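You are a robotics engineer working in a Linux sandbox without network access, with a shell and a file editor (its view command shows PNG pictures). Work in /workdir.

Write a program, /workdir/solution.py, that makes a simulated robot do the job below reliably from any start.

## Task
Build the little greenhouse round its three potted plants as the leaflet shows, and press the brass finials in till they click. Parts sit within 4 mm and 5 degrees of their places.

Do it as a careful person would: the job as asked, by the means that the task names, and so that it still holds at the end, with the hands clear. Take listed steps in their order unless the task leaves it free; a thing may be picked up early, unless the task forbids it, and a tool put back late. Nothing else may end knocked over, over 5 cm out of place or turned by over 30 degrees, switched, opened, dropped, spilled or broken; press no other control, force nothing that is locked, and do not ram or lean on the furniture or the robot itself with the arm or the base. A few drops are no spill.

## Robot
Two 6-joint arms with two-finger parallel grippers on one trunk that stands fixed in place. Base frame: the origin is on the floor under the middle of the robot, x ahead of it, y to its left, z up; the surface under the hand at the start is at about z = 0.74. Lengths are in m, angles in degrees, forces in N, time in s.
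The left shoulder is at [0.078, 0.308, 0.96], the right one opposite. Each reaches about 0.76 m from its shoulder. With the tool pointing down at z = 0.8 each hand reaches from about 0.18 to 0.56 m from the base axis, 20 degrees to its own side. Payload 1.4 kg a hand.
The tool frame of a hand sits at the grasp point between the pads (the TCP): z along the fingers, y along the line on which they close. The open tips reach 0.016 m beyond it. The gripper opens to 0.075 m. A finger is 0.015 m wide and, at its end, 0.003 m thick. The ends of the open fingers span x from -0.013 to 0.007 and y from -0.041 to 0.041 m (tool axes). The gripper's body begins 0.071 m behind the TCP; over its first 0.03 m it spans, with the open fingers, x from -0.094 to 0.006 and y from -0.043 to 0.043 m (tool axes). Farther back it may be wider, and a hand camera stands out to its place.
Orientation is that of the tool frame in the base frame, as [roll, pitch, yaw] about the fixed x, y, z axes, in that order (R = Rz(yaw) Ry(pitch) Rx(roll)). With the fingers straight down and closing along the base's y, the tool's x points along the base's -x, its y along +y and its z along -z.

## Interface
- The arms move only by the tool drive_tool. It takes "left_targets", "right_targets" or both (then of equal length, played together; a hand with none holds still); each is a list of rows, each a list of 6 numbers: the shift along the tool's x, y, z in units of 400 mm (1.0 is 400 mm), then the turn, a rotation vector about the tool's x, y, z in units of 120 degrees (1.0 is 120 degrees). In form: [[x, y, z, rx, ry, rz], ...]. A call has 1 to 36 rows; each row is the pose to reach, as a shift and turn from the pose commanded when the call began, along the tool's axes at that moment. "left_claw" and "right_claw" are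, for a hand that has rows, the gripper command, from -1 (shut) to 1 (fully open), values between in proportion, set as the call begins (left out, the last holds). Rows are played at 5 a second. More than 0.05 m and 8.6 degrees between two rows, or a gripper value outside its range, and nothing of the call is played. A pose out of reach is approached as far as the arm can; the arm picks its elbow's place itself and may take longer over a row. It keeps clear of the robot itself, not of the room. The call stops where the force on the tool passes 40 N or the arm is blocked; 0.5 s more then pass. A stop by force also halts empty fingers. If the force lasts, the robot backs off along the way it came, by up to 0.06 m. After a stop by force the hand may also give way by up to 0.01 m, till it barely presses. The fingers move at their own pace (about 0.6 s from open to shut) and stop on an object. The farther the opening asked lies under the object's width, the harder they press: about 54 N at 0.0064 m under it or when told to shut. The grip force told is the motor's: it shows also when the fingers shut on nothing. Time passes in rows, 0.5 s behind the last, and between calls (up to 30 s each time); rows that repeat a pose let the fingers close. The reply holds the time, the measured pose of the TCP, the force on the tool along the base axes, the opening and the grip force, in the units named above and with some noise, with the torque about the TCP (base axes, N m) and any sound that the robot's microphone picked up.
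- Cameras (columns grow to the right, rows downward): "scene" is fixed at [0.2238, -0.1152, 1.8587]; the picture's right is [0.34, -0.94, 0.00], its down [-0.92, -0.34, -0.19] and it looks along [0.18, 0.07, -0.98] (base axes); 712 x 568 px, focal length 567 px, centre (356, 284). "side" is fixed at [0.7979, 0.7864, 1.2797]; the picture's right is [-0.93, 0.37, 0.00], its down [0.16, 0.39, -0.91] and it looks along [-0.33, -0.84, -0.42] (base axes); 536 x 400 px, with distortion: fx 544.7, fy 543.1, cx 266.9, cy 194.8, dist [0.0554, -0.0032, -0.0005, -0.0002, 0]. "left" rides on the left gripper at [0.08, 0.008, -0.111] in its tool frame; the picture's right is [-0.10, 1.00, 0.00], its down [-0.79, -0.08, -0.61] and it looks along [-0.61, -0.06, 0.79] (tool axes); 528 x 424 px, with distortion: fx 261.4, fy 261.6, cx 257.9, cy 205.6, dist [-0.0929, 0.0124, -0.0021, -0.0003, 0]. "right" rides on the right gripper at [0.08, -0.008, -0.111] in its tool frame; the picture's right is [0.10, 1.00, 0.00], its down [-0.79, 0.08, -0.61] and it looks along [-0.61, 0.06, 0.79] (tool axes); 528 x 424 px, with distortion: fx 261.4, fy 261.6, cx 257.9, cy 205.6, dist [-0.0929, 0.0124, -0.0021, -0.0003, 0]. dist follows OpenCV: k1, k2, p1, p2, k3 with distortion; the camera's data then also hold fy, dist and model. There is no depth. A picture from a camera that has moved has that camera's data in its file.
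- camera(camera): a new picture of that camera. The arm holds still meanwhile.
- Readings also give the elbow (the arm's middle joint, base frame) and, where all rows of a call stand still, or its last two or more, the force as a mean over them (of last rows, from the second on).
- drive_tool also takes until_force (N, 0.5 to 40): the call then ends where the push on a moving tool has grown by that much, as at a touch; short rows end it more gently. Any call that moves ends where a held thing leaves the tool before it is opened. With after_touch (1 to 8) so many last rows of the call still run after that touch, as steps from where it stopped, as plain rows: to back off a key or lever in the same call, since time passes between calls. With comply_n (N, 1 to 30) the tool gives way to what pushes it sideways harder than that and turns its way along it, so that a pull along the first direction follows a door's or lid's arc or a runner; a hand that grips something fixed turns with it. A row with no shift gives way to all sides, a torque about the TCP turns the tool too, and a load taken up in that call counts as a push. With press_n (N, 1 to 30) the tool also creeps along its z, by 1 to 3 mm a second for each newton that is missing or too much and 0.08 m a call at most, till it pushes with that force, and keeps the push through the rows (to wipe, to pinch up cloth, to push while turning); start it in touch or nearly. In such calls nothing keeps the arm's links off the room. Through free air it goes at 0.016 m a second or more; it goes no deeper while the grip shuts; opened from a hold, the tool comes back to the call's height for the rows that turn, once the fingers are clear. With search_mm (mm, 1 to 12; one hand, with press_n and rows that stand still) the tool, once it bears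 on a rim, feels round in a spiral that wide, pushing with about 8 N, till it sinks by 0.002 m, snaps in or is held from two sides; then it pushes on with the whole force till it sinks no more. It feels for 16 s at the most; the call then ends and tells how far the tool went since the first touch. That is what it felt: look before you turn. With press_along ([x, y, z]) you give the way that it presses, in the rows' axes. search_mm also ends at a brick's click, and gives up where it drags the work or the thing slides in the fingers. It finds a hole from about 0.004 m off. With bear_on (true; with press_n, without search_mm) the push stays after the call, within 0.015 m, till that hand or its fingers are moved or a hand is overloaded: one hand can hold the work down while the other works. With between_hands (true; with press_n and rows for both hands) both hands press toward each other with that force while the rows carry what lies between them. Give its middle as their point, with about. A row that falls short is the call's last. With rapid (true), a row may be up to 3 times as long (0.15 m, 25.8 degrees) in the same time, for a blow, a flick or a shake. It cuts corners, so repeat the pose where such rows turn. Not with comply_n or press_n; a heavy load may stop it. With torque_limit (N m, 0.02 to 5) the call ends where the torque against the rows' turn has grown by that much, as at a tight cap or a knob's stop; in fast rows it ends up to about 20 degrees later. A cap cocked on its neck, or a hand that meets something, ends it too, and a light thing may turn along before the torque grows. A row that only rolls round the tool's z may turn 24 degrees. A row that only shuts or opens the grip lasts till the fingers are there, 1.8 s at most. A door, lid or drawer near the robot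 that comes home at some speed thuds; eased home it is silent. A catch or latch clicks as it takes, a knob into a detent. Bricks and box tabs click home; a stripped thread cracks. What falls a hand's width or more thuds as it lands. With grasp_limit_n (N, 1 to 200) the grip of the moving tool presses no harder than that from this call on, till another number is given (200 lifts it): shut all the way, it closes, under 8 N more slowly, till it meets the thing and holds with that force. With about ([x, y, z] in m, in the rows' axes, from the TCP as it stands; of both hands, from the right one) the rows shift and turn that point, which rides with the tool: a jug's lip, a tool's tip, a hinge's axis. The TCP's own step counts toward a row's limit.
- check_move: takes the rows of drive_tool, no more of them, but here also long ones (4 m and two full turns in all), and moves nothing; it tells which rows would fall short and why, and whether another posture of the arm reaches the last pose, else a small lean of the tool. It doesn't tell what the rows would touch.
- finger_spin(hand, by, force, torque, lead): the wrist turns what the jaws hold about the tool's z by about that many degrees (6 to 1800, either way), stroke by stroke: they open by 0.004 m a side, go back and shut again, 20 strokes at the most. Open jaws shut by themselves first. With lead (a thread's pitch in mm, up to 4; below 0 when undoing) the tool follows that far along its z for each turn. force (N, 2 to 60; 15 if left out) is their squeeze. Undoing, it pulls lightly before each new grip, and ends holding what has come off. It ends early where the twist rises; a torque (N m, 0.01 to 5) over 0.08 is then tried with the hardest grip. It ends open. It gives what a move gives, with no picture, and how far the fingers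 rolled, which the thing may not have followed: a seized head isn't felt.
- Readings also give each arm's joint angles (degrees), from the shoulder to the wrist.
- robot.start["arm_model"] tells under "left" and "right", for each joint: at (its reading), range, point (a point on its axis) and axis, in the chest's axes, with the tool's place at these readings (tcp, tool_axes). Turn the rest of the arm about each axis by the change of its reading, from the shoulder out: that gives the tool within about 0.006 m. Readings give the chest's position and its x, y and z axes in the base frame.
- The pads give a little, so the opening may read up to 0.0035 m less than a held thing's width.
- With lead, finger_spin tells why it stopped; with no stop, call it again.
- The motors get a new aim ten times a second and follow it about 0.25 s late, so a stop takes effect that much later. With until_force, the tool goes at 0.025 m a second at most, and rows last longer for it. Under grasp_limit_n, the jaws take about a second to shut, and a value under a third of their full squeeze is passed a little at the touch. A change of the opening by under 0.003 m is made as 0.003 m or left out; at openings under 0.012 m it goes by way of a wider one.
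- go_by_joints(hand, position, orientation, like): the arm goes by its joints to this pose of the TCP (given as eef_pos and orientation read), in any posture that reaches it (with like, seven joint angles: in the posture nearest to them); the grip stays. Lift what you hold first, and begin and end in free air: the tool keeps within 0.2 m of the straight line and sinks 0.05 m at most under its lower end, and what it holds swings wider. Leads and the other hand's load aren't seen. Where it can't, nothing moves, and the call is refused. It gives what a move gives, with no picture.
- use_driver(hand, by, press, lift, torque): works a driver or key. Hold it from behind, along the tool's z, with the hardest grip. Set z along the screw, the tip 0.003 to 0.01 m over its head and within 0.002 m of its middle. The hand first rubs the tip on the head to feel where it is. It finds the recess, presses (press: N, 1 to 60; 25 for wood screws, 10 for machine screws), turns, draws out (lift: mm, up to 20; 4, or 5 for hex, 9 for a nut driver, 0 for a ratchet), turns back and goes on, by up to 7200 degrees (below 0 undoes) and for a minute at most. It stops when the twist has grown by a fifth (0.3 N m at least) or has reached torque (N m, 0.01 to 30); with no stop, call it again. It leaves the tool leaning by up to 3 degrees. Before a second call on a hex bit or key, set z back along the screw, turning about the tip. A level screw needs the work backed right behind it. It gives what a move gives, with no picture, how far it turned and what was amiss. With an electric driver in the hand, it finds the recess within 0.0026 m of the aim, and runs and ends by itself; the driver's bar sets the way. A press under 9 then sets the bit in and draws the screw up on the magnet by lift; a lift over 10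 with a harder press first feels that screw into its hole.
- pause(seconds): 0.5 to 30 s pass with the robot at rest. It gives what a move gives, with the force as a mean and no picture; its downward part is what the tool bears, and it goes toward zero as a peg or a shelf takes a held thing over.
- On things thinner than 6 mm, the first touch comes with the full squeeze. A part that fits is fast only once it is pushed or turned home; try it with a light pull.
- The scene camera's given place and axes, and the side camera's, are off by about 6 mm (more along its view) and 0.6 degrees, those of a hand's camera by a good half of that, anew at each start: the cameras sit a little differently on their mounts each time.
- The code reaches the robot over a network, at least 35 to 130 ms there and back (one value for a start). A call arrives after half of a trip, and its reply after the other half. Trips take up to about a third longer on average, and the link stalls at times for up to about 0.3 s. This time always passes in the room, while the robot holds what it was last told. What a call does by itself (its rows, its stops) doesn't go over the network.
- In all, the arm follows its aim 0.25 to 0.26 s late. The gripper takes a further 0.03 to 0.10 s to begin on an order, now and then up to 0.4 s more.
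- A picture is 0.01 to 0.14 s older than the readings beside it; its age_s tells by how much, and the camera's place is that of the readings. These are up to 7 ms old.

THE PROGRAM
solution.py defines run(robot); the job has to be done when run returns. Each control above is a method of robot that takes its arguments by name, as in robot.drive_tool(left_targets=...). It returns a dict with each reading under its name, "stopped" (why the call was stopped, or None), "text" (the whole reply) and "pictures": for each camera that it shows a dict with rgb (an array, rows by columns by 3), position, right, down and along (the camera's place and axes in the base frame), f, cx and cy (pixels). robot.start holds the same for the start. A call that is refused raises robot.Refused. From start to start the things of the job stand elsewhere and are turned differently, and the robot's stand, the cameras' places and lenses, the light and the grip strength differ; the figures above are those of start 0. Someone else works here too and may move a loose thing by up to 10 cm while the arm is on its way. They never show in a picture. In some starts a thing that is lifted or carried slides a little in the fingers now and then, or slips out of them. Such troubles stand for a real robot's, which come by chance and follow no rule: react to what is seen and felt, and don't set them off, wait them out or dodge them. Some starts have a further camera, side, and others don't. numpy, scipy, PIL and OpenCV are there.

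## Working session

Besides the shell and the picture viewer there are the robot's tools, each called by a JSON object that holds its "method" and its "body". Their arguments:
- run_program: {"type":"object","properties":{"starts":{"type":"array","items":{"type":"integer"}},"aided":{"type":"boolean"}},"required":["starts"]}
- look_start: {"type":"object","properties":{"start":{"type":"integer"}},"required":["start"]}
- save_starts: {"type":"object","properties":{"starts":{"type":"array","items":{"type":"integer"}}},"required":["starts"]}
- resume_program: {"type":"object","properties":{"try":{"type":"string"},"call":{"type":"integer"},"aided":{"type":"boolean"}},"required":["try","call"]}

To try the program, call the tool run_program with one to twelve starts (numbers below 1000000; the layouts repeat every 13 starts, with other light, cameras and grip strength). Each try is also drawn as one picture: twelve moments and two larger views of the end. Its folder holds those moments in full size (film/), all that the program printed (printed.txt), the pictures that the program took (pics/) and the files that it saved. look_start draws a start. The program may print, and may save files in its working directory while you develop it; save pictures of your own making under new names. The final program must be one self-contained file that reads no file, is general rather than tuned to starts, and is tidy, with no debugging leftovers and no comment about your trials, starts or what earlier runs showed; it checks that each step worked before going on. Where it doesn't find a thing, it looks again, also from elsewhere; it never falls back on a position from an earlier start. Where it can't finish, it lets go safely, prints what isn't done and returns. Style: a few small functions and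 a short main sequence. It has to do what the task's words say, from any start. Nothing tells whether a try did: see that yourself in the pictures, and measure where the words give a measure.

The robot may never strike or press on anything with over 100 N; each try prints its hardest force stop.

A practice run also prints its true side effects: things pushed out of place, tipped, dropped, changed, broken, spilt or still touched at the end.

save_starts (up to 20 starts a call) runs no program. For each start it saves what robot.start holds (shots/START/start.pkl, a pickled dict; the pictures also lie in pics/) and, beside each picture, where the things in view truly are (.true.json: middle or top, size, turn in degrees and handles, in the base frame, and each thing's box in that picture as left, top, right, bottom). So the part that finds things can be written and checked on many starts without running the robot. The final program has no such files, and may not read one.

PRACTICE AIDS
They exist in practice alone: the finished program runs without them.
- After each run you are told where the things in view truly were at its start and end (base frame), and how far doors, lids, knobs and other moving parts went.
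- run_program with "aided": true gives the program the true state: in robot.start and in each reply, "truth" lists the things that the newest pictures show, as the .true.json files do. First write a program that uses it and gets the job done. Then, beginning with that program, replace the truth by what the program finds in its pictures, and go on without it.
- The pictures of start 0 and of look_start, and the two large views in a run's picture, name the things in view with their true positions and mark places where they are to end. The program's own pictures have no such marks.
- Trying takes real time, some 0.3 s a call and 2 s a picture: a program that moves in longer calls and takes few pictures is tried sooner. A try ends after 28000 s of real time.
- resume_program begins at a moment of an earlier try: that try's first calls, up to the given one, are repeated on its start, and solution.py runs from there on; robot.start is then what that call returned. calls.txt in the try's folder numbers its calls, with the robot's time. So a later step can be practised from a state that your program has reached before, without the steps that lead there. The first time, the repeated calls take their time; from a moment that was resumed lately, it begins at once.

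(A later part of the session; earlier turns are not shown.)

View /workdir/v/m0.png

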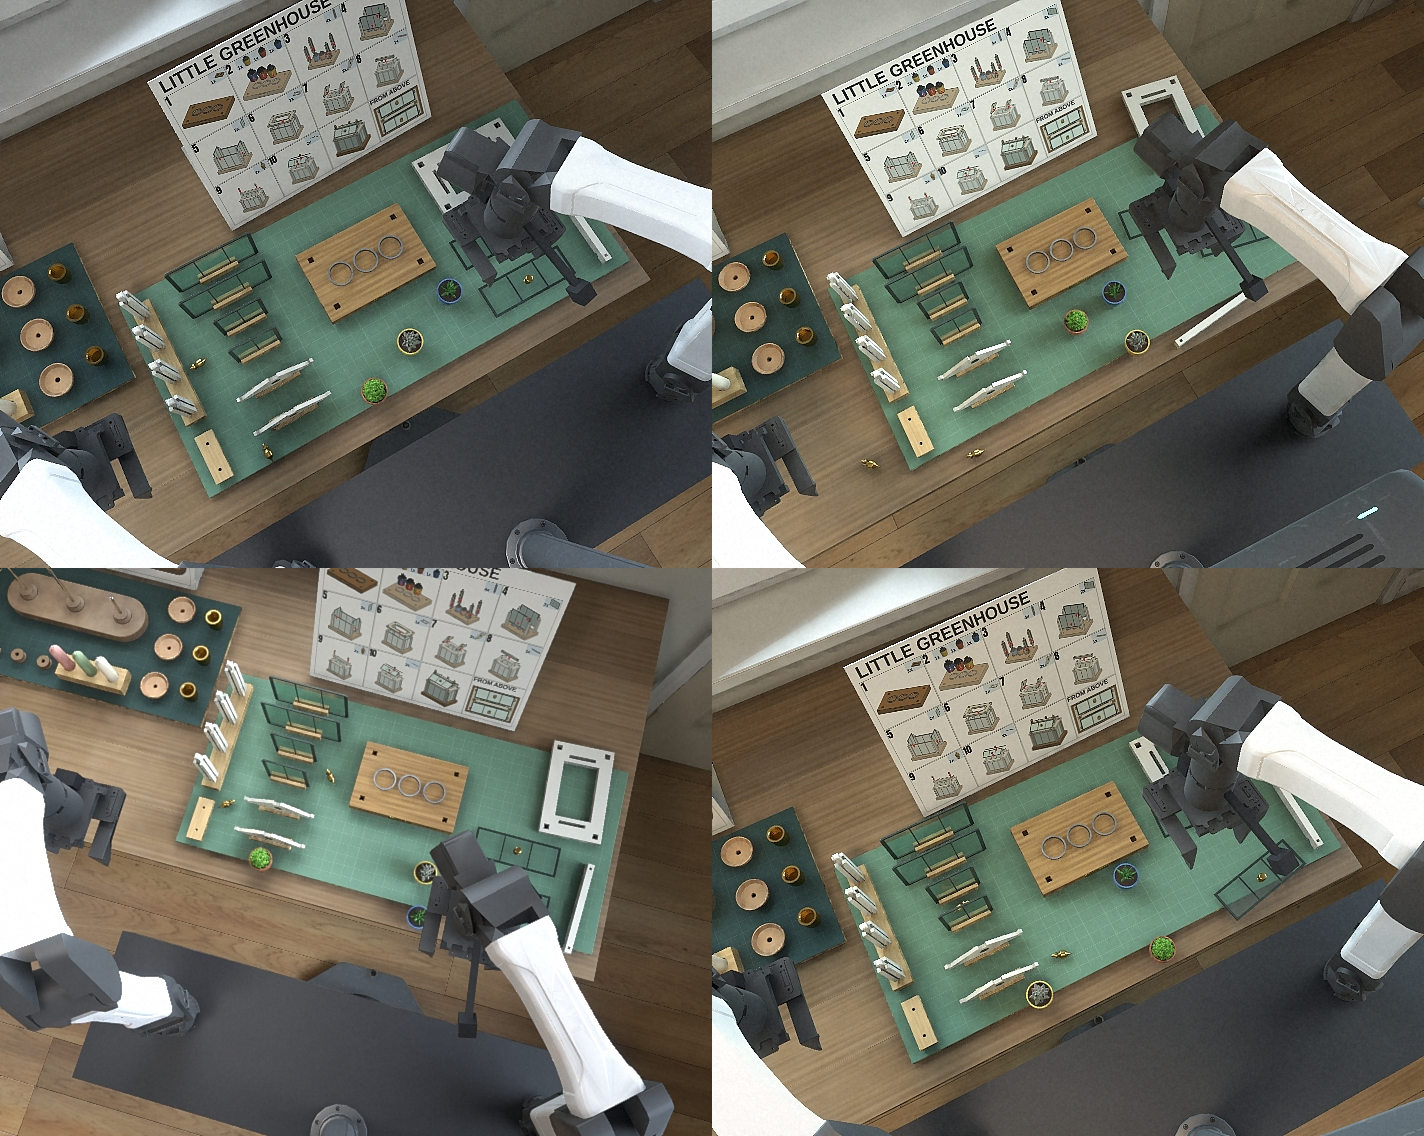

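View /workdir/v/m1.png

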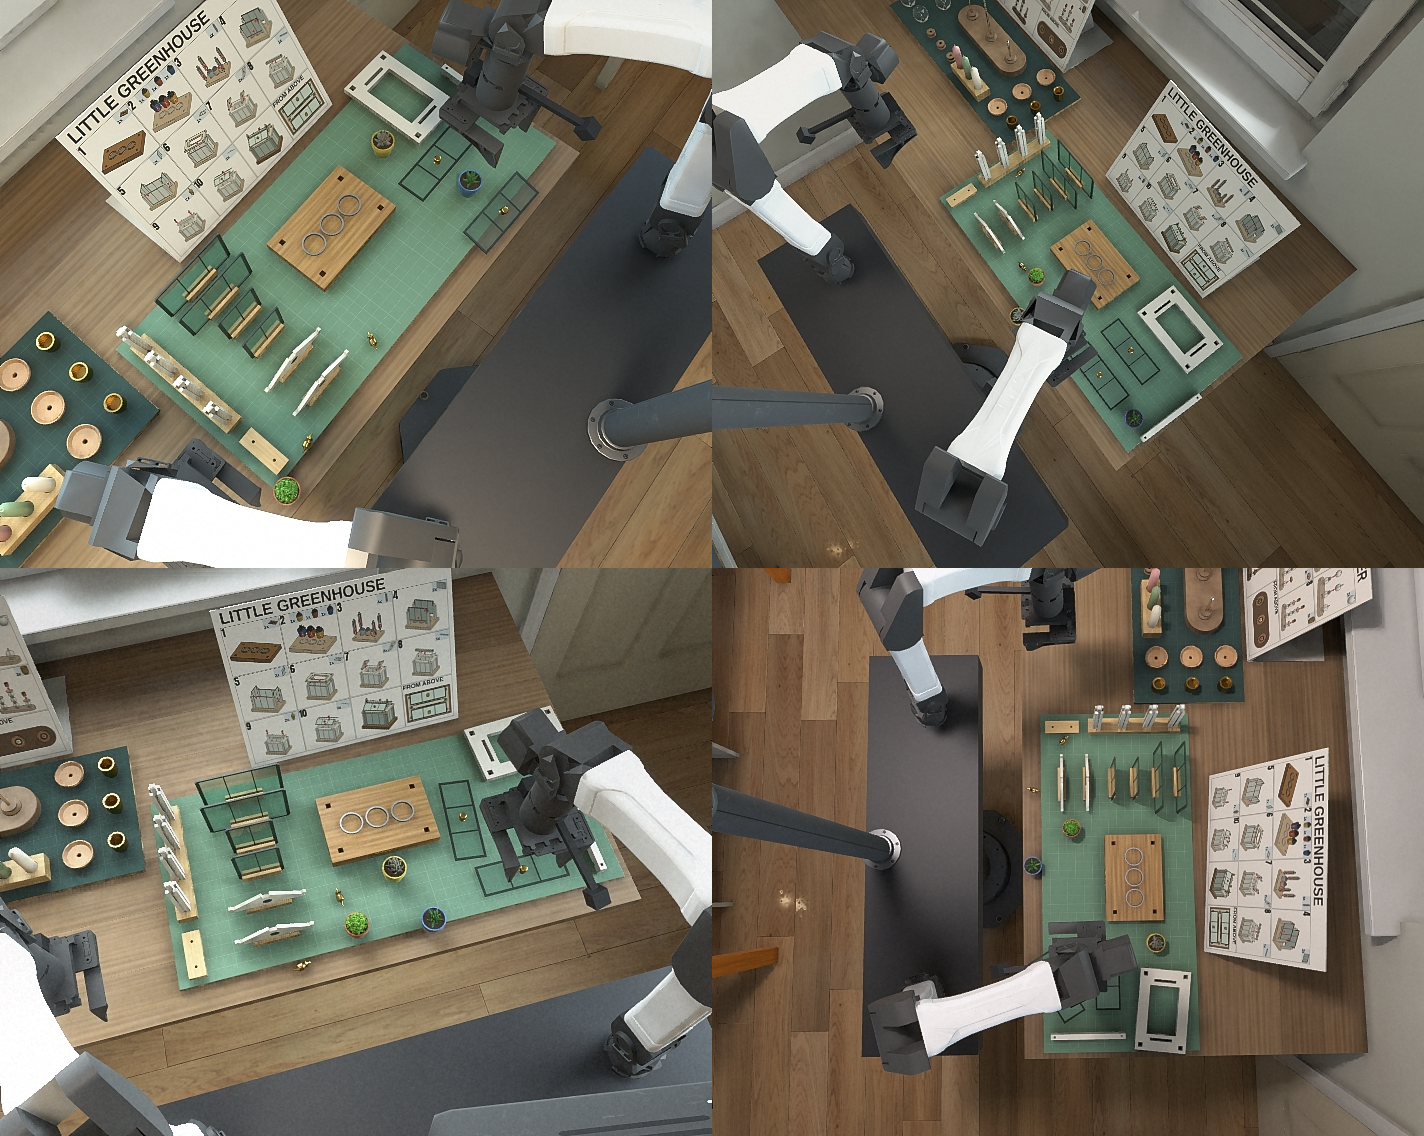

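View /workdir/v/m2.png

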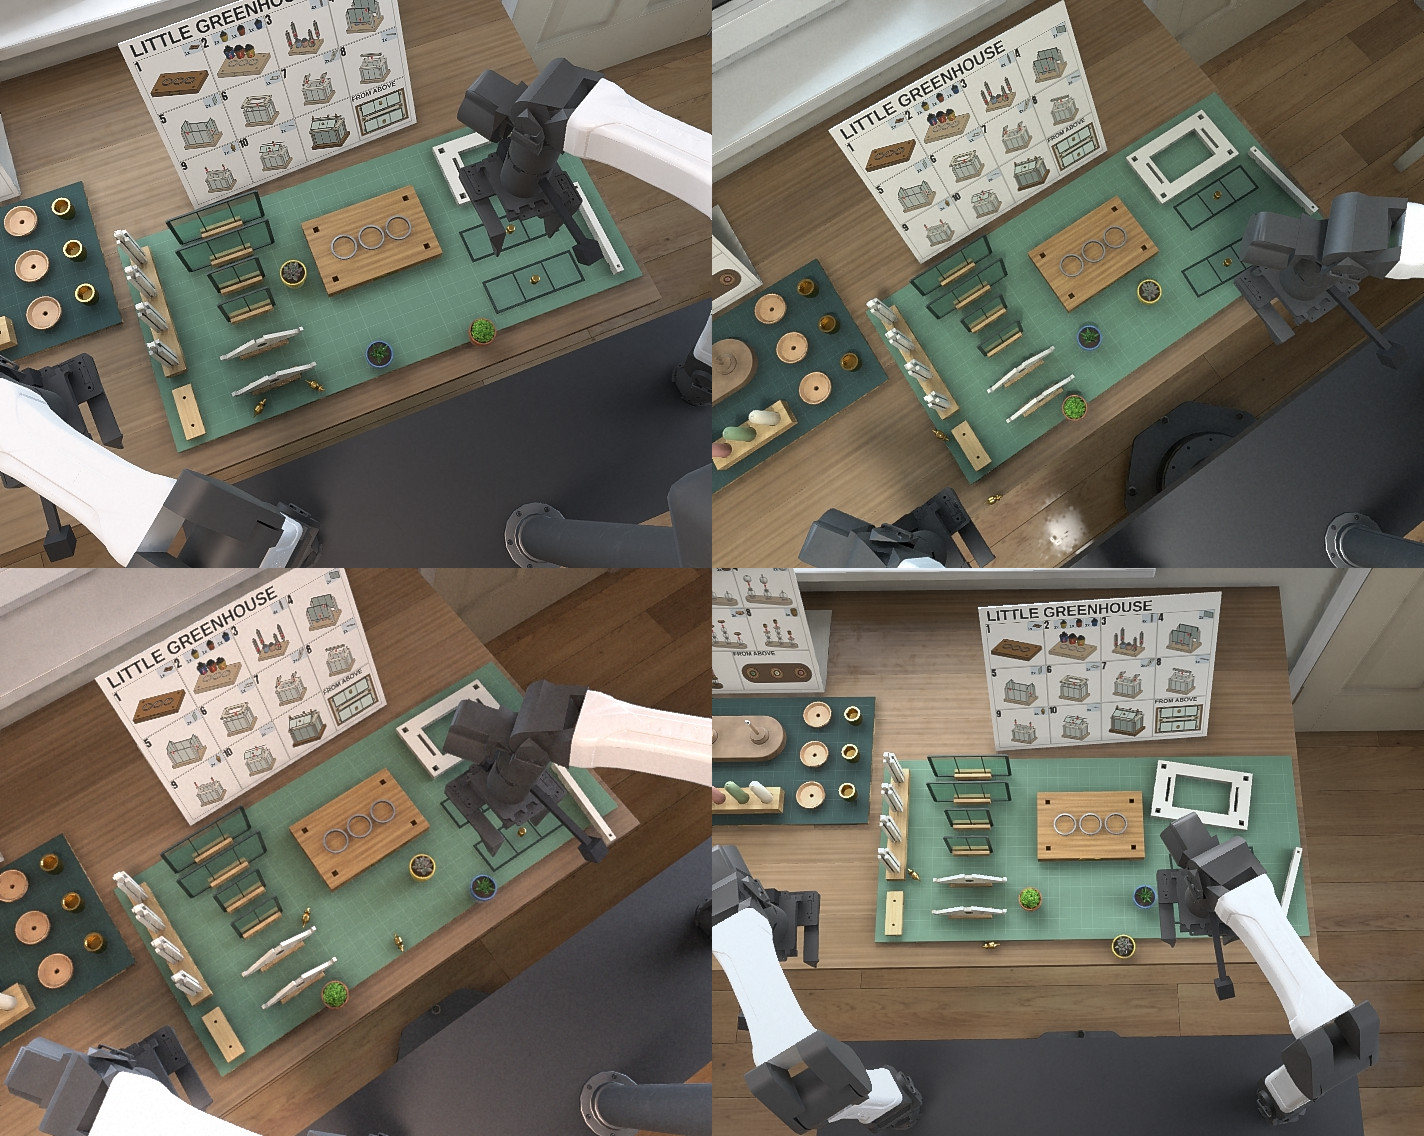

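{"method": "look_start", "body": {"start": 10}}

```text
time: 0.0
left_eef_pos: [0.2433, 0.4821, 0.9652]
left_orientation: [-179.9, -0.6, -179.3]
left_force: [-0.2, 0.1, 0.4]
left_torque: [0.0, 0.0, 0.03]
left_opening: 0.0749
left_grasp_force: 0.0
left_joint angles: [-38.6, 4.9, 0.0, 103.0, 72.7, 90.3, -37.9]
left_elbow: [0.0933, 0.3269, 1.2231]
right_eef_pos: [0.2564, -0.087, 0.9906]
right_orientation: [179.2, -0.2, -179.0]
right_force: [-0.3, -0.7, 0.2]
right_torque: [0.03, -0.01, 0.04]
right_opening: 0.0749
right_grasp_force: 0.2
right_joint angles: [41.3, 10.5, 0.0, 90.7, 78.5, 89.3, 40.3]
right_elbow: [0.111, -0.2549, 1.2201]
chest position: [0.0002, -0.0, 0.9601]
chest axes: [[1.0, 0.0004, 0.0], [-0.0004, 1.0, 0.0], [0.0, 0.0, 1.0]]
pictures: runs/002_start10/pics/000_scene.png, runs/002_start10/pics/000_right.png, runs/002_start10/pics/000_left.png, runs/002_start10/pics/000_side.png
```

```bash
cd /workdir; python3 -c "
import cv2, numpy as np
ims=[cv2.imread(f'shots/{i}/pics/000_side.png') for i in range(13)]
print([i.shape for i in ims])
g=ims[1:]
cv2.imwrite('v/s0.png',np.vstack([np.hstack(g[3*k:3*k+3]) for k in range(3)]))
"
python3 - <<'E'
import pickle,numpy as np
np.set_printoptions(precision=3,suppress=True,linewidth=200)
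for s in range(13):
    d=pickle.load(open(f'/workdir/shots/{s}/start.pkl','rb'))
    print(s,d['left_eef_pos'],d['right_eef_pos'],d['chest position'])
    for c in ('scene','side','left'):
        p=d['pictures'][c]; print('   ',c,p['position'],p['along'],p['f'],p['cx'],p['cy'],p.get('dist'),p['rgb'].shape)
E
```

```text
[(400, 536, 3), (400, 536, 3), (400, 536, 3), (400, 536, 3), (400, 536, 3), (400, 536, 3), (400, 536, 3), (400, 536, 3), (400, 536, 3), (400, 536, 3), (400, 536, 3), (400, 536, 3), (400, 536, 3)]
0 [0.2907, 0.4179, 0.9653] [0.3208, -0.229, 0.9682] [0.0, 0.0, 0.96]
    scene [ 0.224 -0.115  1.859] [ 0.183  0.067 -0.981] 566.9 356.0 284.0 None (568, 712, 3)
    side [0.798 0.786 1.28 ] [-0.333 -0.842 -0.424] 544.7 266.9 194.8 [ 0.055 -0.003 -0.001 -0.     0.   ] (400, 536, 3)
    left [0.211 0.425 1.077] [ 0.597 -0.05  -0.801] 261.4 257.9 205.6 [-0.093  0.012 -0.002 -0.     0.   ] (424, 528, 3)
1 [0.2726, 0.4467, 0.9654] [0.2971, -0.1506, 0.9684] [0.0001, -0.0001, 0.9599]
    scene [0.156 0.167 1.844] [ 0.24  -0.132 -0.962] 667.5 356.0 284.0 None (568, 712, 3)
    side [0.757 0.834 1.242] [-0.431 -0.808 -0.402] 544.7 266.9 194.8 [ 0.055 -0.003 -0.001 -0.     0.   ] (400, 536, 3)
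    left [0.195 0.454 1.078] [ 0.597 -0.052 -0.801] 261.4 257.9 205.6 [-0.093  0.012 -0.002 -0.     0.   ] (424, 528, 3)
2 [0.2948, 0.4127, 0.9664] [0.3222, -0.2287, 1.0085] [0.0002, -0.0001, 0.9599]
    scene [0.098 0.094 1.921] [ 0.285 -0.154 -0.946] 691.0 356.0 284.0 None (568, 712, 3)
    side [-0.148 -1.254  1.372] [ 0.459  0.806 -0.374] 544.7 266.9 194.8 [ 0.055 -0.003 -0.001 -0.     0.   ] (400, 536, 3)
    left [0.215 0.418 1.079] [ 0.599 -0.045 -0.8  ] 261.4 257.9 205.6 [-0.093  0.012 -0.002 -0.     0.   ] (424, 528, 3)
3 [0.2561, 0.4741, 1.0152] [0.2551, -0.0898, 1.0144] [-0.0002, 0.0, 0.9599]
    scene [0.2   0.029 1.903] [ 0.187  0.052 -0.981] 629.5 356.0 284.0 None (568, 712, 3)
    side [ 0.008 -0.811  1.167] [ 0.471  0.82  -0.324] 474.5 266.9 194.8 [ 0.055 -0.003 -0.001 -0.     0.   ] (400, 536, 3)
    left [0.175 0.481 1.127] [ 0.606 -0.047 -0.794] 261.4 257.9 205.6 [-0.093  0.012 -0.002 -0.     0.   ] (424, 528, 3)
4 [0.2894, 0.4244, 0.9973] [0.2865, -0.169, 1.0072] [-0.0001, -0.0, 0.9602]
    scene [0.113 0.124 1.843] [ 0.278 -0.14  -0.95 ] 671.4 356.0 284.0 None (568, 712, 3)
    side [ 0.176 -0.922  1.112] [ 0.226  0.925 -0.304] 502.8 266.9 194.8 [ 0.055 -0.003 -0.001 -0.     0.   ] (400, 536, 3)
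    left [0.209 0.43  1.109] [ 0.601 -0.046 -0.798] 261.4 257.9 205.6 [-0.093  0.012 -0.002 -0.     0.   ] (424, 528, 3)
5 [0.2789, 0.4387, 0.9661] [0.3261, -0.2201, 0.9686] [-0.0001, 0.0, 0.9599]
    scene [0.183 0.298 1.805] [ 0.2   -0.25  -0.947] 638.7 356.0 284.0 None (568, 712, 3)
    side [0.505 0.913 1.183] [-0.091 -0.933 -0.347] 544.7 266.9 194.8 [ 0.055 -0.003 -0.001 -0.     0.   ] (400, 536, 3)
    left [0.202 0.444 1.079] [ 0.591 -0.05  -0.805] 261.4 257.9 205.6 [-0.093  0.012 -0.002 -0.     0.   ] (424, 528, 3)
6 [0.2834, 0.4303, 0.9653] [0.2978, -0.1474, 0.9687] [0.0, -0.0, 0.9602]
    scene [ 0.294 -0.258  1.798] [ 0.17   0.228 -0.959] 431.8 356.0 284.0 None (568, 712, 3)
    side [ 0.184 -0.809  1.266] [ 0.311  0.813 -0.492] 448.6 266.9 194.8 [ 0.055 -0.003 -0.001 -0.     0.   ] (400, 536, 3)
    left [0.205 0.436 1.078] [ 0.588 -0.05  -0.807] 261.4 257.9 205.6 [-0.093  0.012 -0.002 -0.     0.   ] (424, 528, 3)
7 [0.28, 0.4307, 0.9658] [0.325, -0.2264, 0.9884] [0.0, 0.0002, 0.96]
    scene [0.045 0.105 1.861] [ 0.386 -0.101 -0.917] 668.6 356.0 284.0 None (568, 712, 3)
    side [ 0.03  -1.29   1.224] [ 0.384  0.882 -0.273] 544.7 266.9 194.8 [ 0.055 -0.003 -0.001 -0.     0.   ] (400, 536, 3)
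    left [0.203 0.436 1.078] [ 0.591 -0.045 -0.806] 261.4 257.9 205.6 [-0.093  0.012 -0.002 -0.     0.   ] (424, 528, 3)
8 [0.2843, 0.4315, 0.9657] [0.3302, -0.2156, 0.9683] [-0.0, -0.0, 0.9599]
    scene [ 0.348 -0.1    1.925] [ 0.002  0.078 -0.997] 499.9 356.0 284.0 None (568, 712, 3)
    side [ 0.161 -0.945  1.244] [ 0.321  0.845 -0.429] 544.5 266.9 194.8 [ 0.055 -0.003 -0.001 -0.     0.   ] (400, 536, 3)
    left [0.205 0.438 1.077] [ 0.601 -0.047 -0.798] 261.4 257.9 205.6 [-0.093  0.012 -0.002 -0.     0.   ] (424, 528, 3)
9 [0.2383, 0.4811, 1.0057] [0.3124, -0.1104, 0.9692] [0.0, 0.0003, 0.9599]
    scene [0.084 0.218 1.823] [ 0.285 -0.106 -0.953] 681.7 356.0 284.0 None (568, 712, 3)
    side [ 0.556 -0.793  1.208] [-0.3    0.853 -0.427] 437.6 266.9 194.8 [ 0.055 -0.003 -0.001 -0.     0.   ] (400, 536, 3)
    left [0.157 0.487 1.116] [ 0.612 -0.047 -0.789] 261.4 257.9 205.6 [-0.093  0.012 -0.002 -0.     0.   ] (424, 528, 3)
10 [0.2433, 0.4821, 0.9652] [0.2564, -0.087, 0.9906] [0.0002, -0.0, 0.9601]
    scene [0.294 0.268 1.799] [ 0.222 -0.153 -0.963] 599.8 356.0 284.0 None (568, 712, 3)
    side [0.246 0.926 1.102] [ 0.266 -0.916 -0.301] 489.4 266.9 194.8 [ 0.055 -0.003 -0.001 -0.     0.   ] (400, 536, 3)
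    left [0.165 0.49  1.077] [ 0.6   -0.053 -0.798] 261.4 257.9 205.6 [-0.093  0.012 -0.002 -0.     0.   ] (424, 528, 3)
11 [0.2569, 0.4727, 0.9655] [0.318, -0.0942, 0.9687] [-0.0001, -0.0, 0.9601]
    scene [0.162 0.271 1.832] [ 0.276 -0.192 -0.942] 679.0 356.0 284.0 None (568, 712, 3)
    side [-0.102 -1.09   1.234] [ 0.411  0.861 -0.299] 544.7 266.9 194.8 [ 0.055 -0.003 -0.001 -0.     0.   ] (400, 536, 3)
    left [0.176 0.48  1.076] [ 0.611 -0.05  -0.79 ] 261.4 257.9 205.6 [-0.093  0.012 -0.002 -0.     0.   ] (424, 528, 3)
12 [0.2709, 0.4475, 1.0001] [0.2921, -0.161, 1.01] [-0.0, 0.0, 0.9599]
    scene [0.091 0.043 2.173] [ 0.278 -0.005 -0.961] 780.3 356.0 284.0 None (568, 712, 3)
    side [-0.039 -1.152  1.18 ] [ 0.427  0.869 -0.252] 544.7 266.9 194.8 [ 0.055 -0.003 -0.001 -0.     0.   ] (400, 536, 3)
    left [0.193 0.454 1.112] [ 0.601 -0.049 -0.797] 261.4 257.9 205.6 [-0.093  0.012 -0.002 -0.     0.   ] (424, 528, 3)
```

View /workdir/v/s0.png

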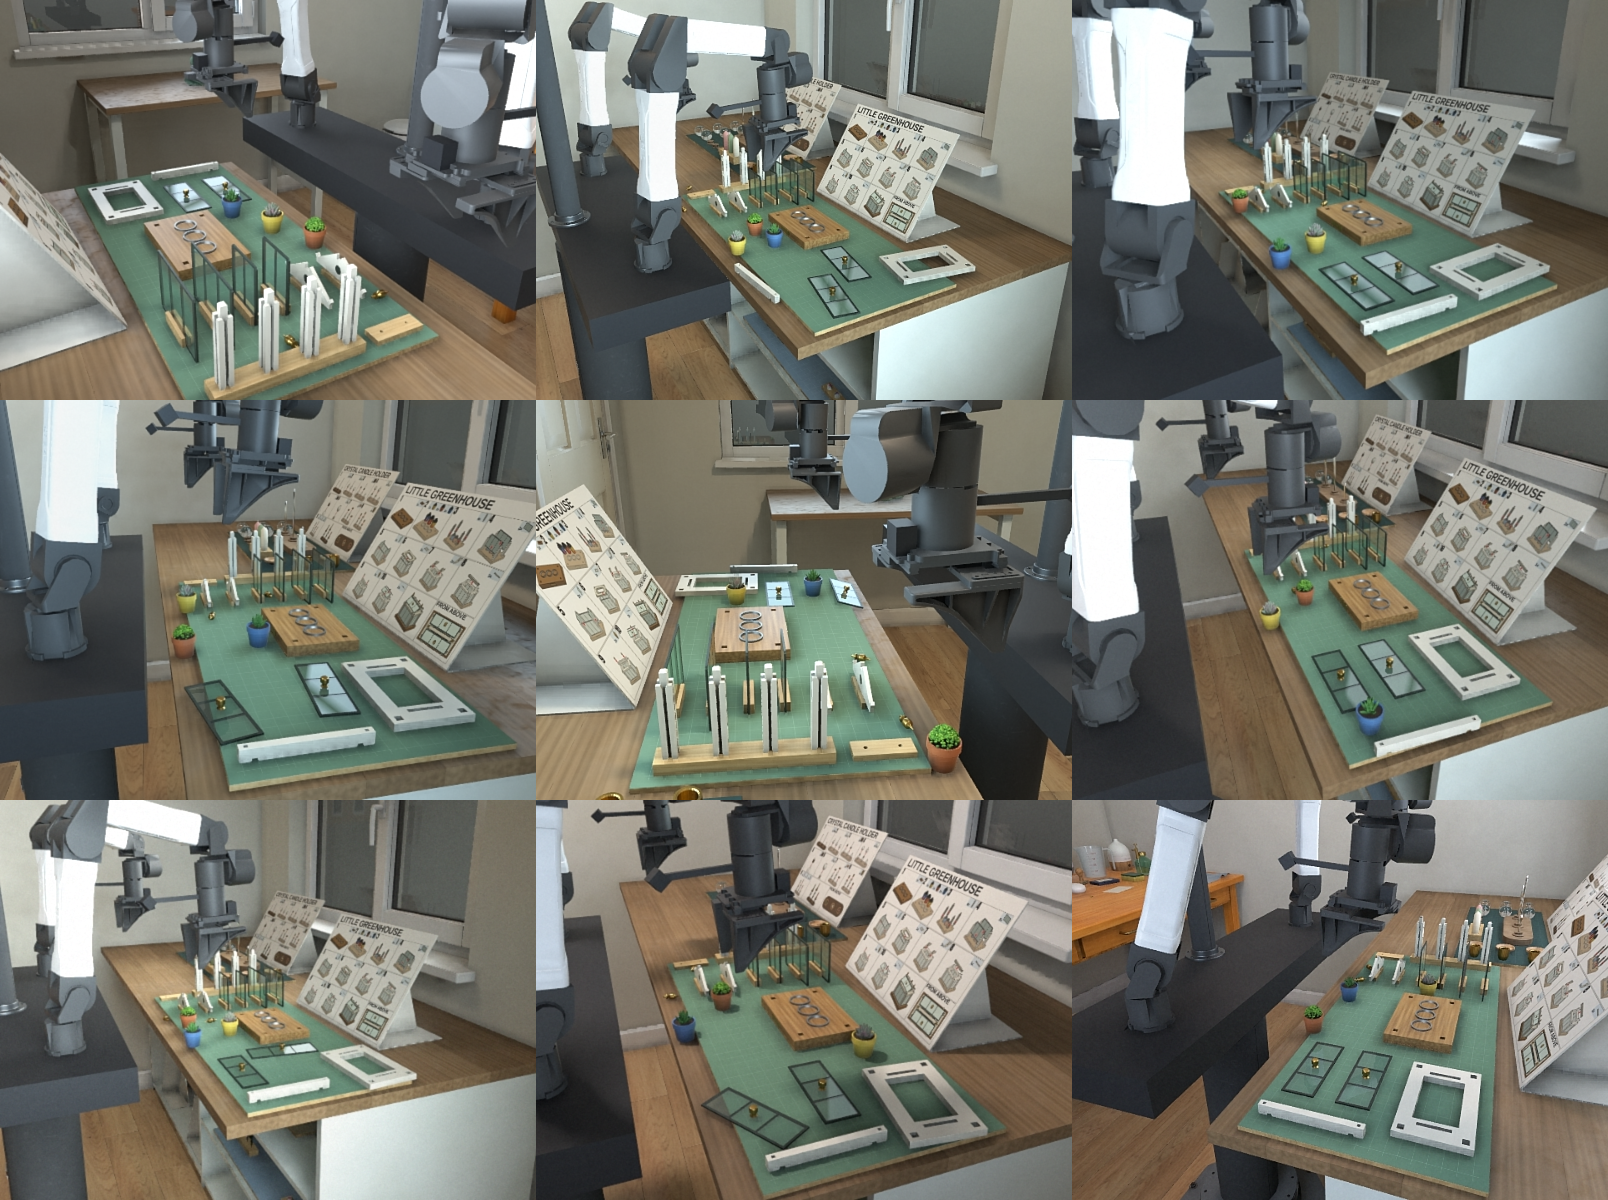

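```bash
cd /workdir; ls -R runs; python3 -c "
import cv2
im=cv2.imread('runs/002_start10/pics/000_scene.png')
cv2.imwrite('v/a.png',cv2.resize(im,None,fx=2,fy=2,interpolation=cv2.INTER_CUBIC))
"
```

```text
runs:
002_start10

runs/002_start10:
pics

runs/002_start10/pics:
000_left.json
000_left.png
000_right.json
000_right.png
000_scene.json
000_scene.png
000_side.json
000_side.png
```

View /workdir/v/a.png

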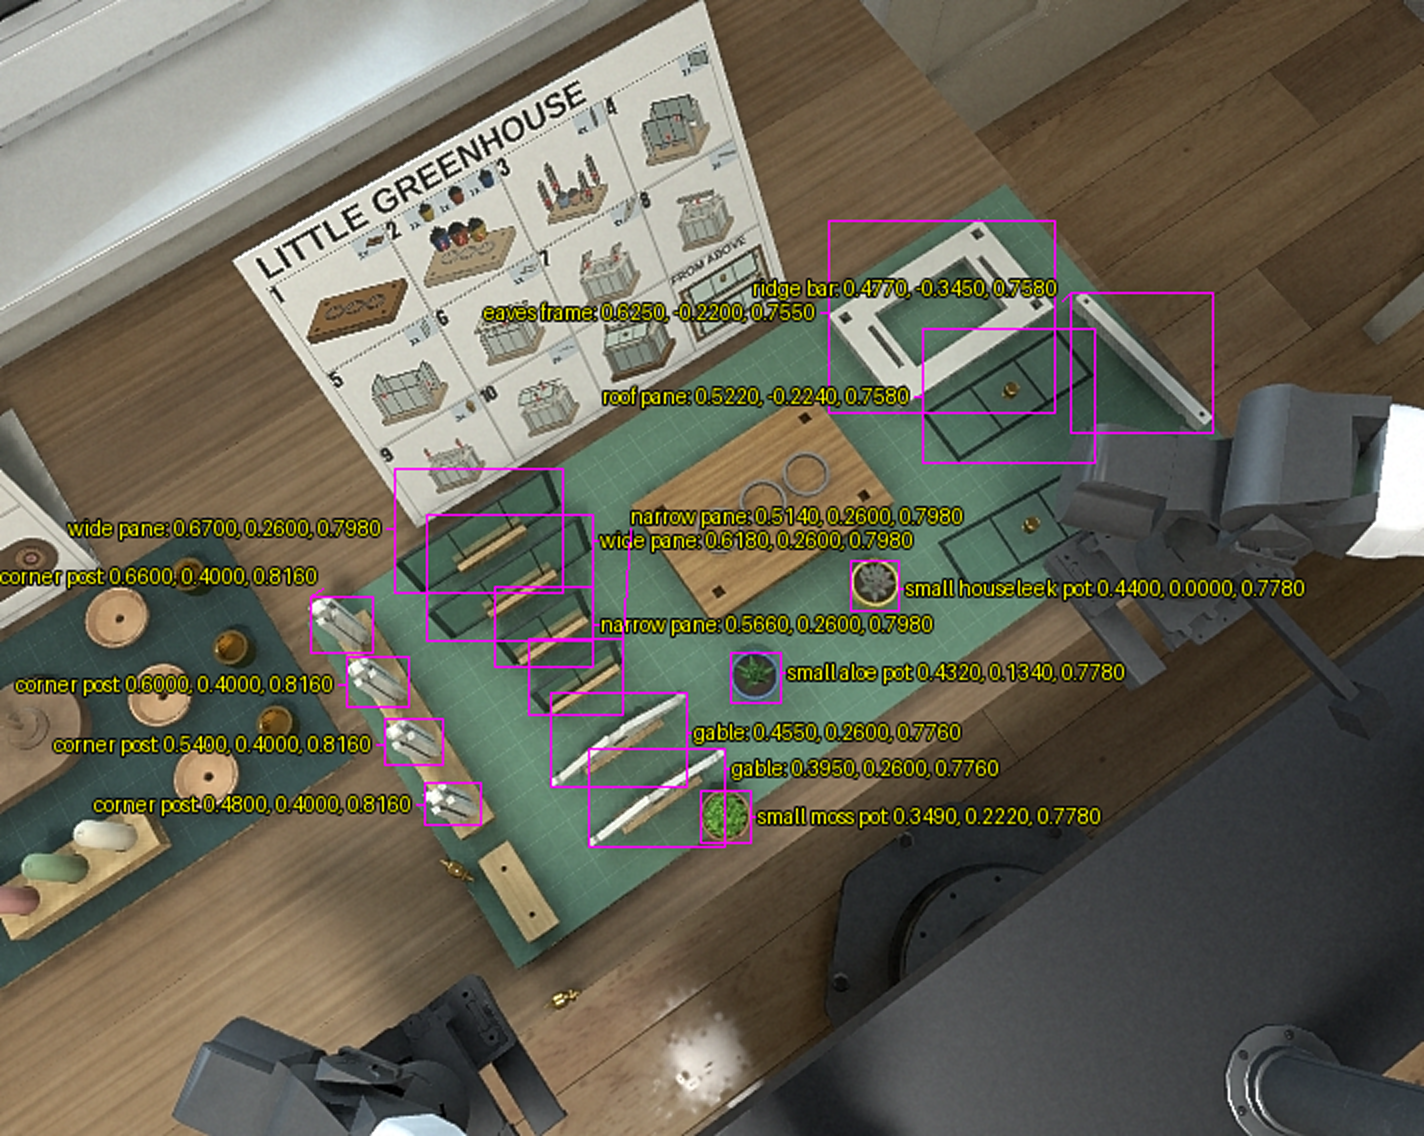

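```bash
cd /workdir; mkdir -p dev; python3 - <<'E'
import pickle,json,glob,numpy as np
from scipy.spatial.transform import Rotation as Ro
np.set_printoptions(precision=4,suppress=True,linewidth=200)
def fk(m,q):
    T=np.eye(4)
    for i in range(7):
        a=np.array(m['axis'][i])
        if not a.any(): continue
        a/=np.linalg.norm(a);p=np.array(m['point'][i])
        R=Ro.from_rotvec(a*np.radians(q[i]-m['at'][i])).as_matrix()
        A=np.eye(4);A[:3,:3]=R;A[:3,3]=p-R@p
        print('   j',i,T[:3,:3]@p+T[:3,3],T[:3,:3]@a)
        T=T@A
    print('  tcp',T[:3,:3]@m['tcp']+T[:3,3],'\n',T[:3,:3]@np.array(m['tool_axes']).T)
for s in (0,5):
    d=pickle.load(open(f'shots/{s}/start.pkl','rb'))
    for h in ('left','right'):
        print(s,h); fk(d['arm_model'][h],[0,0,0,90,0,90,0])
for s in range(13):
    T=[t for f in glob.glob(f'/workdir/shots/{s}/pics/*.true.json') for t in json.load(open(f))['things'] if t['name']=='wide pane']
    print(s,max(t['centre'] for t in T))
E
```

```text
0 left
   j 0 [ 0.06    0.3    -0.0409] [ 0.  0. -1.]
   j 1 [0.08 0.3  0.  ] [0.0001 1.     0.    ]
   j 3 [0.08  0.3   0.264] [ 0.0001  1.     -0.    ]
   j 4 [0.325 0.3   0.324] [0.0001 1.     0.    ]
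   j 5 [0.399  0.3    0.3636] [-0.  0.  1.]
   j 6 [0.4343 0.2999 0.3241] [-1.      0.     -0.0001]
  tcp [0.5653 0.2999 0.2801] 
 [[ 0.      0.      1.    ]
 [ 0.0001  1.     -0.    ]
 [-1.      0.      0.0001]]
0 right
   j 0 [ 0.06   -0.3    -0.0409] [0. 0. 1.]
   j 1 [ 0.08   -0.2999 -0.    ] [0.0001 1.     0.    ]
   j 3 [ 0.08  -0.3    0.264] [0.0001 1.     0.    ]
   j 4 [ 0.325  -0.2999  0.324 ] [ 0.0001  1.     -0.    ]
   j 5 [ 0.3989 -0.3     0.3635] [-0.0002 -0.     -1.    ]
   j 6 [ 0.4343 -0.3     0.3239] [ 1.     -0.0001 -0.0001]
  tcp [ 0.5653 -0.3001  0.2799] 
 [[-0.0001  0.0001  1.    ]
 [-0.      1.     -0.0001]
 [-1.     -0.     -0.0001]]
5 left
   j 0 [ 0.06    0.3    -0.0409] [ 0.  0. -1.]
   j 1 [0.0799 0.3    0.    ] [-0.0001  1.      0.    ]
   j 3 [0.08  0.3   0.264] [-0.0001  1.     -0.    ]
   j 4 [0.3251 0.3    0.324 ] [-0.0001  1.     -0.    ]
   j 5 [0.3991 0.3    0.3634] [0. 0. 1.]
   j 6 [0.4344 0.3    0.324 ] [-1.     -0.0001  0.    ]
  tcp [0.5654 0.3    0.2799] 
 [[-0.     -0.      1.    ]
 [ 0.0001  1.      0.0001]
 [-1.      0.0001 -0.    ]]
5 right
   j 0 [ 0.06   -0.3    -0.0409] [0. 0. 1.]
   j 1 [ 0.08   -0.2999  0.    ] [-0.  1.  0.]
   j 3 [ 0.08  -0.3    0.264] [-0.  1.  0.]
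   j 4 [ 0.325  -0.2999  0.324 ] [-0.  1.  0.]
   j 5 [ 0.399  -0.2999  0.3635] [ 0.0001  0.     -1.    ]
   j 6 [ 0.4343 -0.2999  0.3241] [1.     0.0001 0.0001]
  tcp [ 0.5652 -0.2999  0.2801] 
 [[ 0.0001 -0.0001  1.    ]
 [-0.0001  1.      0.0001]
 [-1.     -0.0001  0.0001]]
0 [0.67, 0.11, 0.798]
1 [0.57, 0.21, 0.798]
2 [0.62, 0.11, 0.798]
3 [0.67, 0.26, 0.798]
4 [0.57, 0.16, 0.798]
5 [0.62, 0.21, 0.798]
6 [0.67, 0.21, 0.798]
7 [0.67, 0.16, 0.798]
8 [0.62, 0.16, 0.798]
9 [0.57, 0.26, 0.798]
10 [0.67, 0.26, 0.798]
11 [0.62, 0.26, 0.798]
12 [0.67, 0.21, 0.798]
```

```bash
cd /workdir; cat > dev/kin.py <<'E'
import time
import numpy as np
import cv2
from scipy.spatial.transform import Rotation

SHOULDER_Y = {"left": 0.3, "right": -0.3}
SHOULDER_X, SHOULDER_Z, SHOULDER_OUT = 0.06, 0.96, 0.02
UPPER, FORE, FORE_BEND = 0.264, np.hypot(0.245, 0.06), np.arctan2(0.06, 0.245)
WRIST, HAND, HAND_OFFSET = 0.074, 0.1663, 0.044
SIGNS = {"left": np.array([-1, 1, 1, 1, 1, -1.0]), "right": np.array([1, 1, 1, 1, -1, 1.0])}
ZERO = np.array([0, 0, 90, 0, 90, 0.0])
LOW = np.radians([-148, -88, -88, -88, -88, -118])
HIGH = np.radians([148, 118, 85, 88, 88, 118])
TOOL_AXES = np.array([[0, 0, 1], [0, 1, 0], [-1, 0, 0.0]])


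def rot(v):
    return cv2.Rodrigues(np.asarray(v, float))[0]


def rotvec(R):
    return Rotation.from_matrix(R[:3, :3]).as_rotvec()


def pose(p=(0, 0, 0), R=None):
    T = np.eye(4)
    T[:3, 3] = p
    if R is not None:
        T[:3, :3] = R
    return T


def inv(T):
    return pose(-T[:3, :3].T @ T[:3, 3], T[:3, :3].T)


def apply(T, points):
    return np.asarray(points) @ T[:3, :3].T + T[:3, 3]


def rx(deg):
    return rot([np.radians(deg), 0, 0])


def ry(deg):
    return rot([0, np.radians(deg), 0])


def rz(deg):
    return rot([0, 0, np.radians(deg)])


def unit(v):
    v = np.asarray(v, float)
    return v / np.linalg.norm(v)


def chain(hand, q):
    """Frames of the six links and of the tool."""
    steps = [((SHOULDER_X, SHOULDER_Y[hand], SHOULDER_Z), 2), ((SHOULDER_OUT, 0, 0), 1), ((0, 0, UPPER), 1),
             ((0.245, 0, 0.06), 1), ((WRIST, 0, 0), 2), ((0, 0, 0), 0)]
    T, frames = np.eye(4), []
    for (shift, axis), angle in zip(steps, q):
        T = T @ pose(shift, rot(np.eye(3)[axis] * angle))
        frames.append(T)
    return frames + [T @ pose((HAND, 0, -HAND_OFFSET), TOOL_AXES)]


def fk(hand, q):
    return chain(hand, q)[-1]


def ik(hand, T, margin=0.0):
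    """Joint angles for a tool pose, elbow up, or None."""
    R = T[:3, :3]
    w = T[:3, 3] - HAND * R[:, 2] - HAND_OFFSET * R[:, 0] - (SHOULDER_X, SHOULDER_Y[hand], SHOULDER_Z)
    q1 = np.arctan2(w[1], w[0])
    M = rot([0, 0, -q1]) @ R @ TOOL_AXES.T
    q5 = np.arcsin(np.clip(M[1, 0], -1, 1))
    pitch = np.arctan2(-M[2, 0], M[0, 0])
    q6 = np.arctan2(-M[1, 2], M[1, 1])
    r = np.hypot(w[0], w[1]) - SHOULDER_OUT - WRIST * np.cos(pitch)
    h = w[2] + WRIST * np.sin(pitch)
    d = np.hypot(r, h)
    if d > UPPER + FORE - 0.001:
        return None
    bend = np.arccos(np.clip((d * d - UPPER ** 2 - FORE ** 2) / (2 * UPPER * FORE), -1, 1))
    q2 = np.arctan2(r, h) - np.arctan2(FORE * np.sin(bend), UPPER + FORE * np.cos(bend))
    q3 = bend - np.pi / 2 + FORE_BEND
    q = np.array([q1, q2, q3, pitch - q2 - q3, q5, q6])
    return q if np.all(q > LOW + margin) and np.all(q < HIGH - margin) else None


def joints_of(reply, hand):
    a = np.delete(np.array(reply[hand + "_joint angles"], float), 2)
    return np.radians(a - ZERO) * SIGNS[hand]


def tcp_of(reply, hand):
    return pose(reply[hand + "_eef_pos"], Rotation.from_euler("xyz", reply[hand + "_orientation"], degrees=True).as_matrix())
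E
python3 - <<'E'
import sys; sys.path.insert(0,'/workdir/dev')
from kin import *
import pickle
np.set_printoptions(precision=4,suppress=True,linewidth=200)
for s in (0,5,10):
    d=pickle.load(open(f'/workdir/shots/{s}/start.pkl','rb'))
    for h in ('left','right'):
        q=joints_of(d,h);T=tcp_of(d,h)
        D=inv(T)@fk(h,q)
        p=d['pictures'][h]
        C=pose(p['position'],np.c_[p['right'],p['down'],p['along']])
        print(h,D[:3,3],np.degrees(rotvec(D)),np.degrees(ik(h,T)-q),'cam',(inv(T)@C)[:3,3],np.degrees(rotvec(inv(T)@C)))
E
```

```text
left [ 0.0001  0.0002 -0.    ] [-0.0591  0.0299  0.0023] [-0.0036  0.011  -0.0151 -0.0011 -0.066  -0.0058] cam [ 0.0815  0.0081 -0.1109] [-28.4114 -31.3458  91.8044]
right [-0.0001  0.0001  0.0001] [-0.0266  0.055   0.0997] [ 0.0157 -0.0751  0.0495 -0.0225 -0.0379 -0.0835] cam [ 0.0797 -0.0059 -0.1108] [-30.4905 -27.7237  81.2169]
left [ 0.0002  0.0002 -0.    ] [ 0.0138 -0.0135  0.0063] [-0.0663  0.0286 -0.0209 -0.001   0.0169 -0.0726] cam [ 0.0797  0.0071 -0.111 ] [-28.4287 -31.4504  91.8255]
right [-0.0003 -0.0002 -0.0001] [-0.0218 -0.0843 -0.003 ] [ 0.0487  0.0377 -0.0163  0.065  -0.0016  0.0504] cam [ 0.0818 -0.0089 -0.1107] [-30.5702 -27.7357  81.1894]
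left [-0.0001 -0.      0.0002] [0.0318 0.0577 0.0022] [ 0.0176 -0.0702  0.0313 -0.0263 -0.0102  0.0157] cam [ 0.0797  0.0089 -0.1106] [-28.3177 -31.2489  91.6988]
right [ 0.0003 -0.0001 -0.0001] [ 0.0721  0.024  -0.0029] [-0.0375  0.0117  0.0137 -0.0898  0.0397 -0.0338] cam [ 0.079  -0.0084 -0.111 ] [-30.4519 -27.5952  81.0686]
```

```bash
cd /workdir; cat > dev/devarm.py <<'E'
import pickle
LOG = []
class Arm:
    def __init__(self, robot, hand):
        self.robot, self.hand = robot, hand
        self.take(robot.start)
        self.cmd = self.tcp.copy()
    def take(self, r):
        self.reply = r
        self.tcp, self.q = tcp_of(r, self.hand), joints_of(r, self.hand)
        self.force = np.array(r[self.hand + "_force"]); self.opening = r[self.hand + "_opening"]
    def play(self, poses, claw=None, **kw):
        for i in range(0, len(poses), 36):
            part = poses[i:i + 36]
            rows = []
            for T in part:
                D = inv(self.cmd) @ T
                rows.append([float(v) for v in np.r_[D[:3, 3] / 0.4, np.degrees(rotvec(D)) / 120]])
            a = {self.hand + "_targets": rows}
            if claw is not None: a[self.hand + "_claw"] = claw
            t0 = time.time()
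            r = self.robot.drive_tool(**a, **kw)
            self.take(r)
            self.cmd = part[-1].copy()
            LOG.append(dict(kind='move', hand=self.hand, cmd=self.cmd.copy(), dt=time.time() - t0, pics=list(r.get('pictures') or {}), **{k: v for k, v in r.items() if k != 'pictures'}))
            if r["stopped"]:
                print('stopped', r['stopped']); self.cmd = self.tcp.copy(); break
        return r
    def jmove(self, T, claw=None, step=0.035):
        q0 = ik(self.hand, self.cmd); q1 = ik(self.hand, T)
        if q0 is None: q0 = self.q
        assert q1 is not None, T
        n = 1
        while True:
            P = [fk(self.hand, q0 + (q1 - q0) * k / n) for k in range(n + 1)]
            if all(np.linalg.norm((inv(a) @ b)[:3, 3]) < step and np.degrees(np.linalg.norm(rotvec(inv(a) @ b))) < 8 for a, b in zip(P, P[1:])): break
            n += 1
        return self.play(P[1:] + [P[-1]], claw)
    def line(self, T, claw=None, step=0.02, hold=0, **kw):
        D = inv(self.cmd) @ T; v = rotvec(D)
        n = int(max(np.linalg.norm(D[:3, 3]) / step, np.degrees(np.linalg.norm(v)) / 7)) + 1
        return self.play([self.cmd @ pose(D[:3, 3] * k / n, rot(v * k / n)) for k in range(1, n + 1)] + [T] * hold, claw, **kw)
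    def snap(self, name, cam=None):
        t0 = time.time()
        r = self.robot.camera(camera=cam or self.hand)
        LOG.append(dict(kind='pic', name=name, hand=self.hand, cam=cam or self.hand, cmd=self.cmd.copy(), dt=time.time() - t0, **r))
        return r
def tool(p, az=0, tilt=0, roll=0):
    """fingers lean by tilt toward azimuth az; roll about the fingers"""
    return pose(p, rz(az) @ ry(-tilt) @ np.diag([-1., 1, -1]) @ rz(roll))
def dump():
    pickle.dump(LOG, open('log.pkl', 'wb'))
E
cat > dev/e1.py <<'E'
VIEWS = dict(
 right=[('base_top', (0.42, -0.04, 0.86), 20, -10, 0), ('base_near', (0.44, -0.06, 0.80), 30, -15, 0), ('base_obl', (0.46, -0.07, 0.82), 40, 10, 0),
        ('eaves_top', (0.48, -0.27, 0.82), 0, -12, 0), ('eaves_near', (0.5, -0.29, 0.79), 0, 0, 0), ('eaves_side', (0.47, -0.30, 0.80), 0, 20, 0),
        ('roof', (0.39, -0.24, 0.79), 0, 0, 0), ('roof2', (0.42, -0.24, 0.81), 0, -20, 0),
        ('ridge', (0.35, -0.375, 0.79), -90, 0, 0), ('ridge2', (0.35, -0.375, 0.81), -90, -20, 0), ('ridge3', (0.33, -0.39, 0.79), -90, 20, 0),
        ('pot', (0.34, -0.11, 0.84), 0, 0, 0), ('leaf', (0.6, -0.15, 0.95), 10, 30, 0), ('leaf2', (0.64, -0.08, 0.92), 20, 45, 0)],
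 left=[('stand', (0.29, 0.35, 0.80), 0, -10, 0), ('post_top', (0.40, 0.35, 0.915), 0, -15, 0), ('post_side', (0.33, 0.35, 0.84), 0, 25, 0),
       ('post_side2', (0.46, 0.39, 0.85), -90, 15, 0), ('gable', (0.28, 0.21, 0.83), 0, 0, 0), ('gable2', (0.25, 0.21, 0.80), 0, 15, 0), ('gable3', (0.33, 0.22, 0.85), 0, -20, 0),
       ('gable4', (0.32, 0.24, 0.84), -90, -5, 0), ('pane', (0.40, 0.21, 0.88), 0, 0, 0), ('pane2', (0.46, 0.21, 0.90), -20, -10, 0), ('pane3', (0.47, 0.21, 0.92), -90, -10, 0), ('fin', (0.40, 0.29, 0.91), 0, -25, 0)])
def run(robot):
    arms = {h: Arm(robot, h) for h in ('left', 'right')}
    for h in ('right', 'left'):
        a = arms[h]
        home = a.cmd.copy()
        for name, p, az, tilt, roll in VIEWS[h]:
            T = tool(p, az, tilt, roll)
            if ik(h, T) is None:
                print('no ik', name); continue
            U = T.copy()
            for z in np.arange(0.95, p[2], -0.005):
                V = T.copy(); V[2, 3] = z
                if ik(h, V) is not None: U = V; break
            a.jmove(U); r = a.line(T)
            D = a.tcp[:3, 3] - T[:3, 3]
            print(name, np.round(D * 1000, 1), np.round(np.degrees(a.q - ik(h, T)), 2), a.force, list(r['pictures']))
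            a.snap(name)
            a.line(U)
        a.jmove(tool((0.2, 0.5 * np.sign(home[1, 3]), 0.95), 50 * np.sign(home[1, 3])))
        if h == 'right': print(r['text']); print(r.keys())
    a.snap('scene', 'scene')
    print([(l['kind'], round(l['dt'], 2)) for l in LOG[:12]])
    dump()
E
cat dev/kin.py dev/devarm.py dev/e1.py > solution.py; python3 - <<'E'
exec(open('/workdir/solution.py').read())
for h in VIEWS:
    for n,p,az,t,r in VIEWS[h]:
        if ik(h,tool(p,az,t,r)) is None: print(n)
E
```

```text
base_top
base_near
pane2
fin
```

```bash
cd /workdir; sed -i "s/('base_top', (0.42, -0.04, 0.86), 20, -10, 0), ('base_near', (0.44, -0.06, 0.80), 30, -15, 0)/('base_top', (0.42, -0.06, 0.85), 20, -5, 0), ('base_near', (0.43, -0.08, 0.80), 30, -5, 0)/; s/('pane2', (0.46, 0.21, 0.90), -20, -10, 0)/('pane2', (0.46, 0.21, 0.88), -20, -3, 0)/; s/('fin', (0.40, 0.29, 0.91), 0, -25, 0)/('fin', (0.38, 0.29, 0.89), 0, -15, 0)/" dev/e1.py; cat dev/kin.py dev/devarm.py dev/e1.py > solution.py; python3 - <<'E'
exec(open('/workdir/solution.py').read())
for h in VIEWS:
    for n,p,az,t,r in VIEWS[h]:
        if ik(h,tool(p,az,t,r)) is None: print(n)
E
```

```text
(no output)
```

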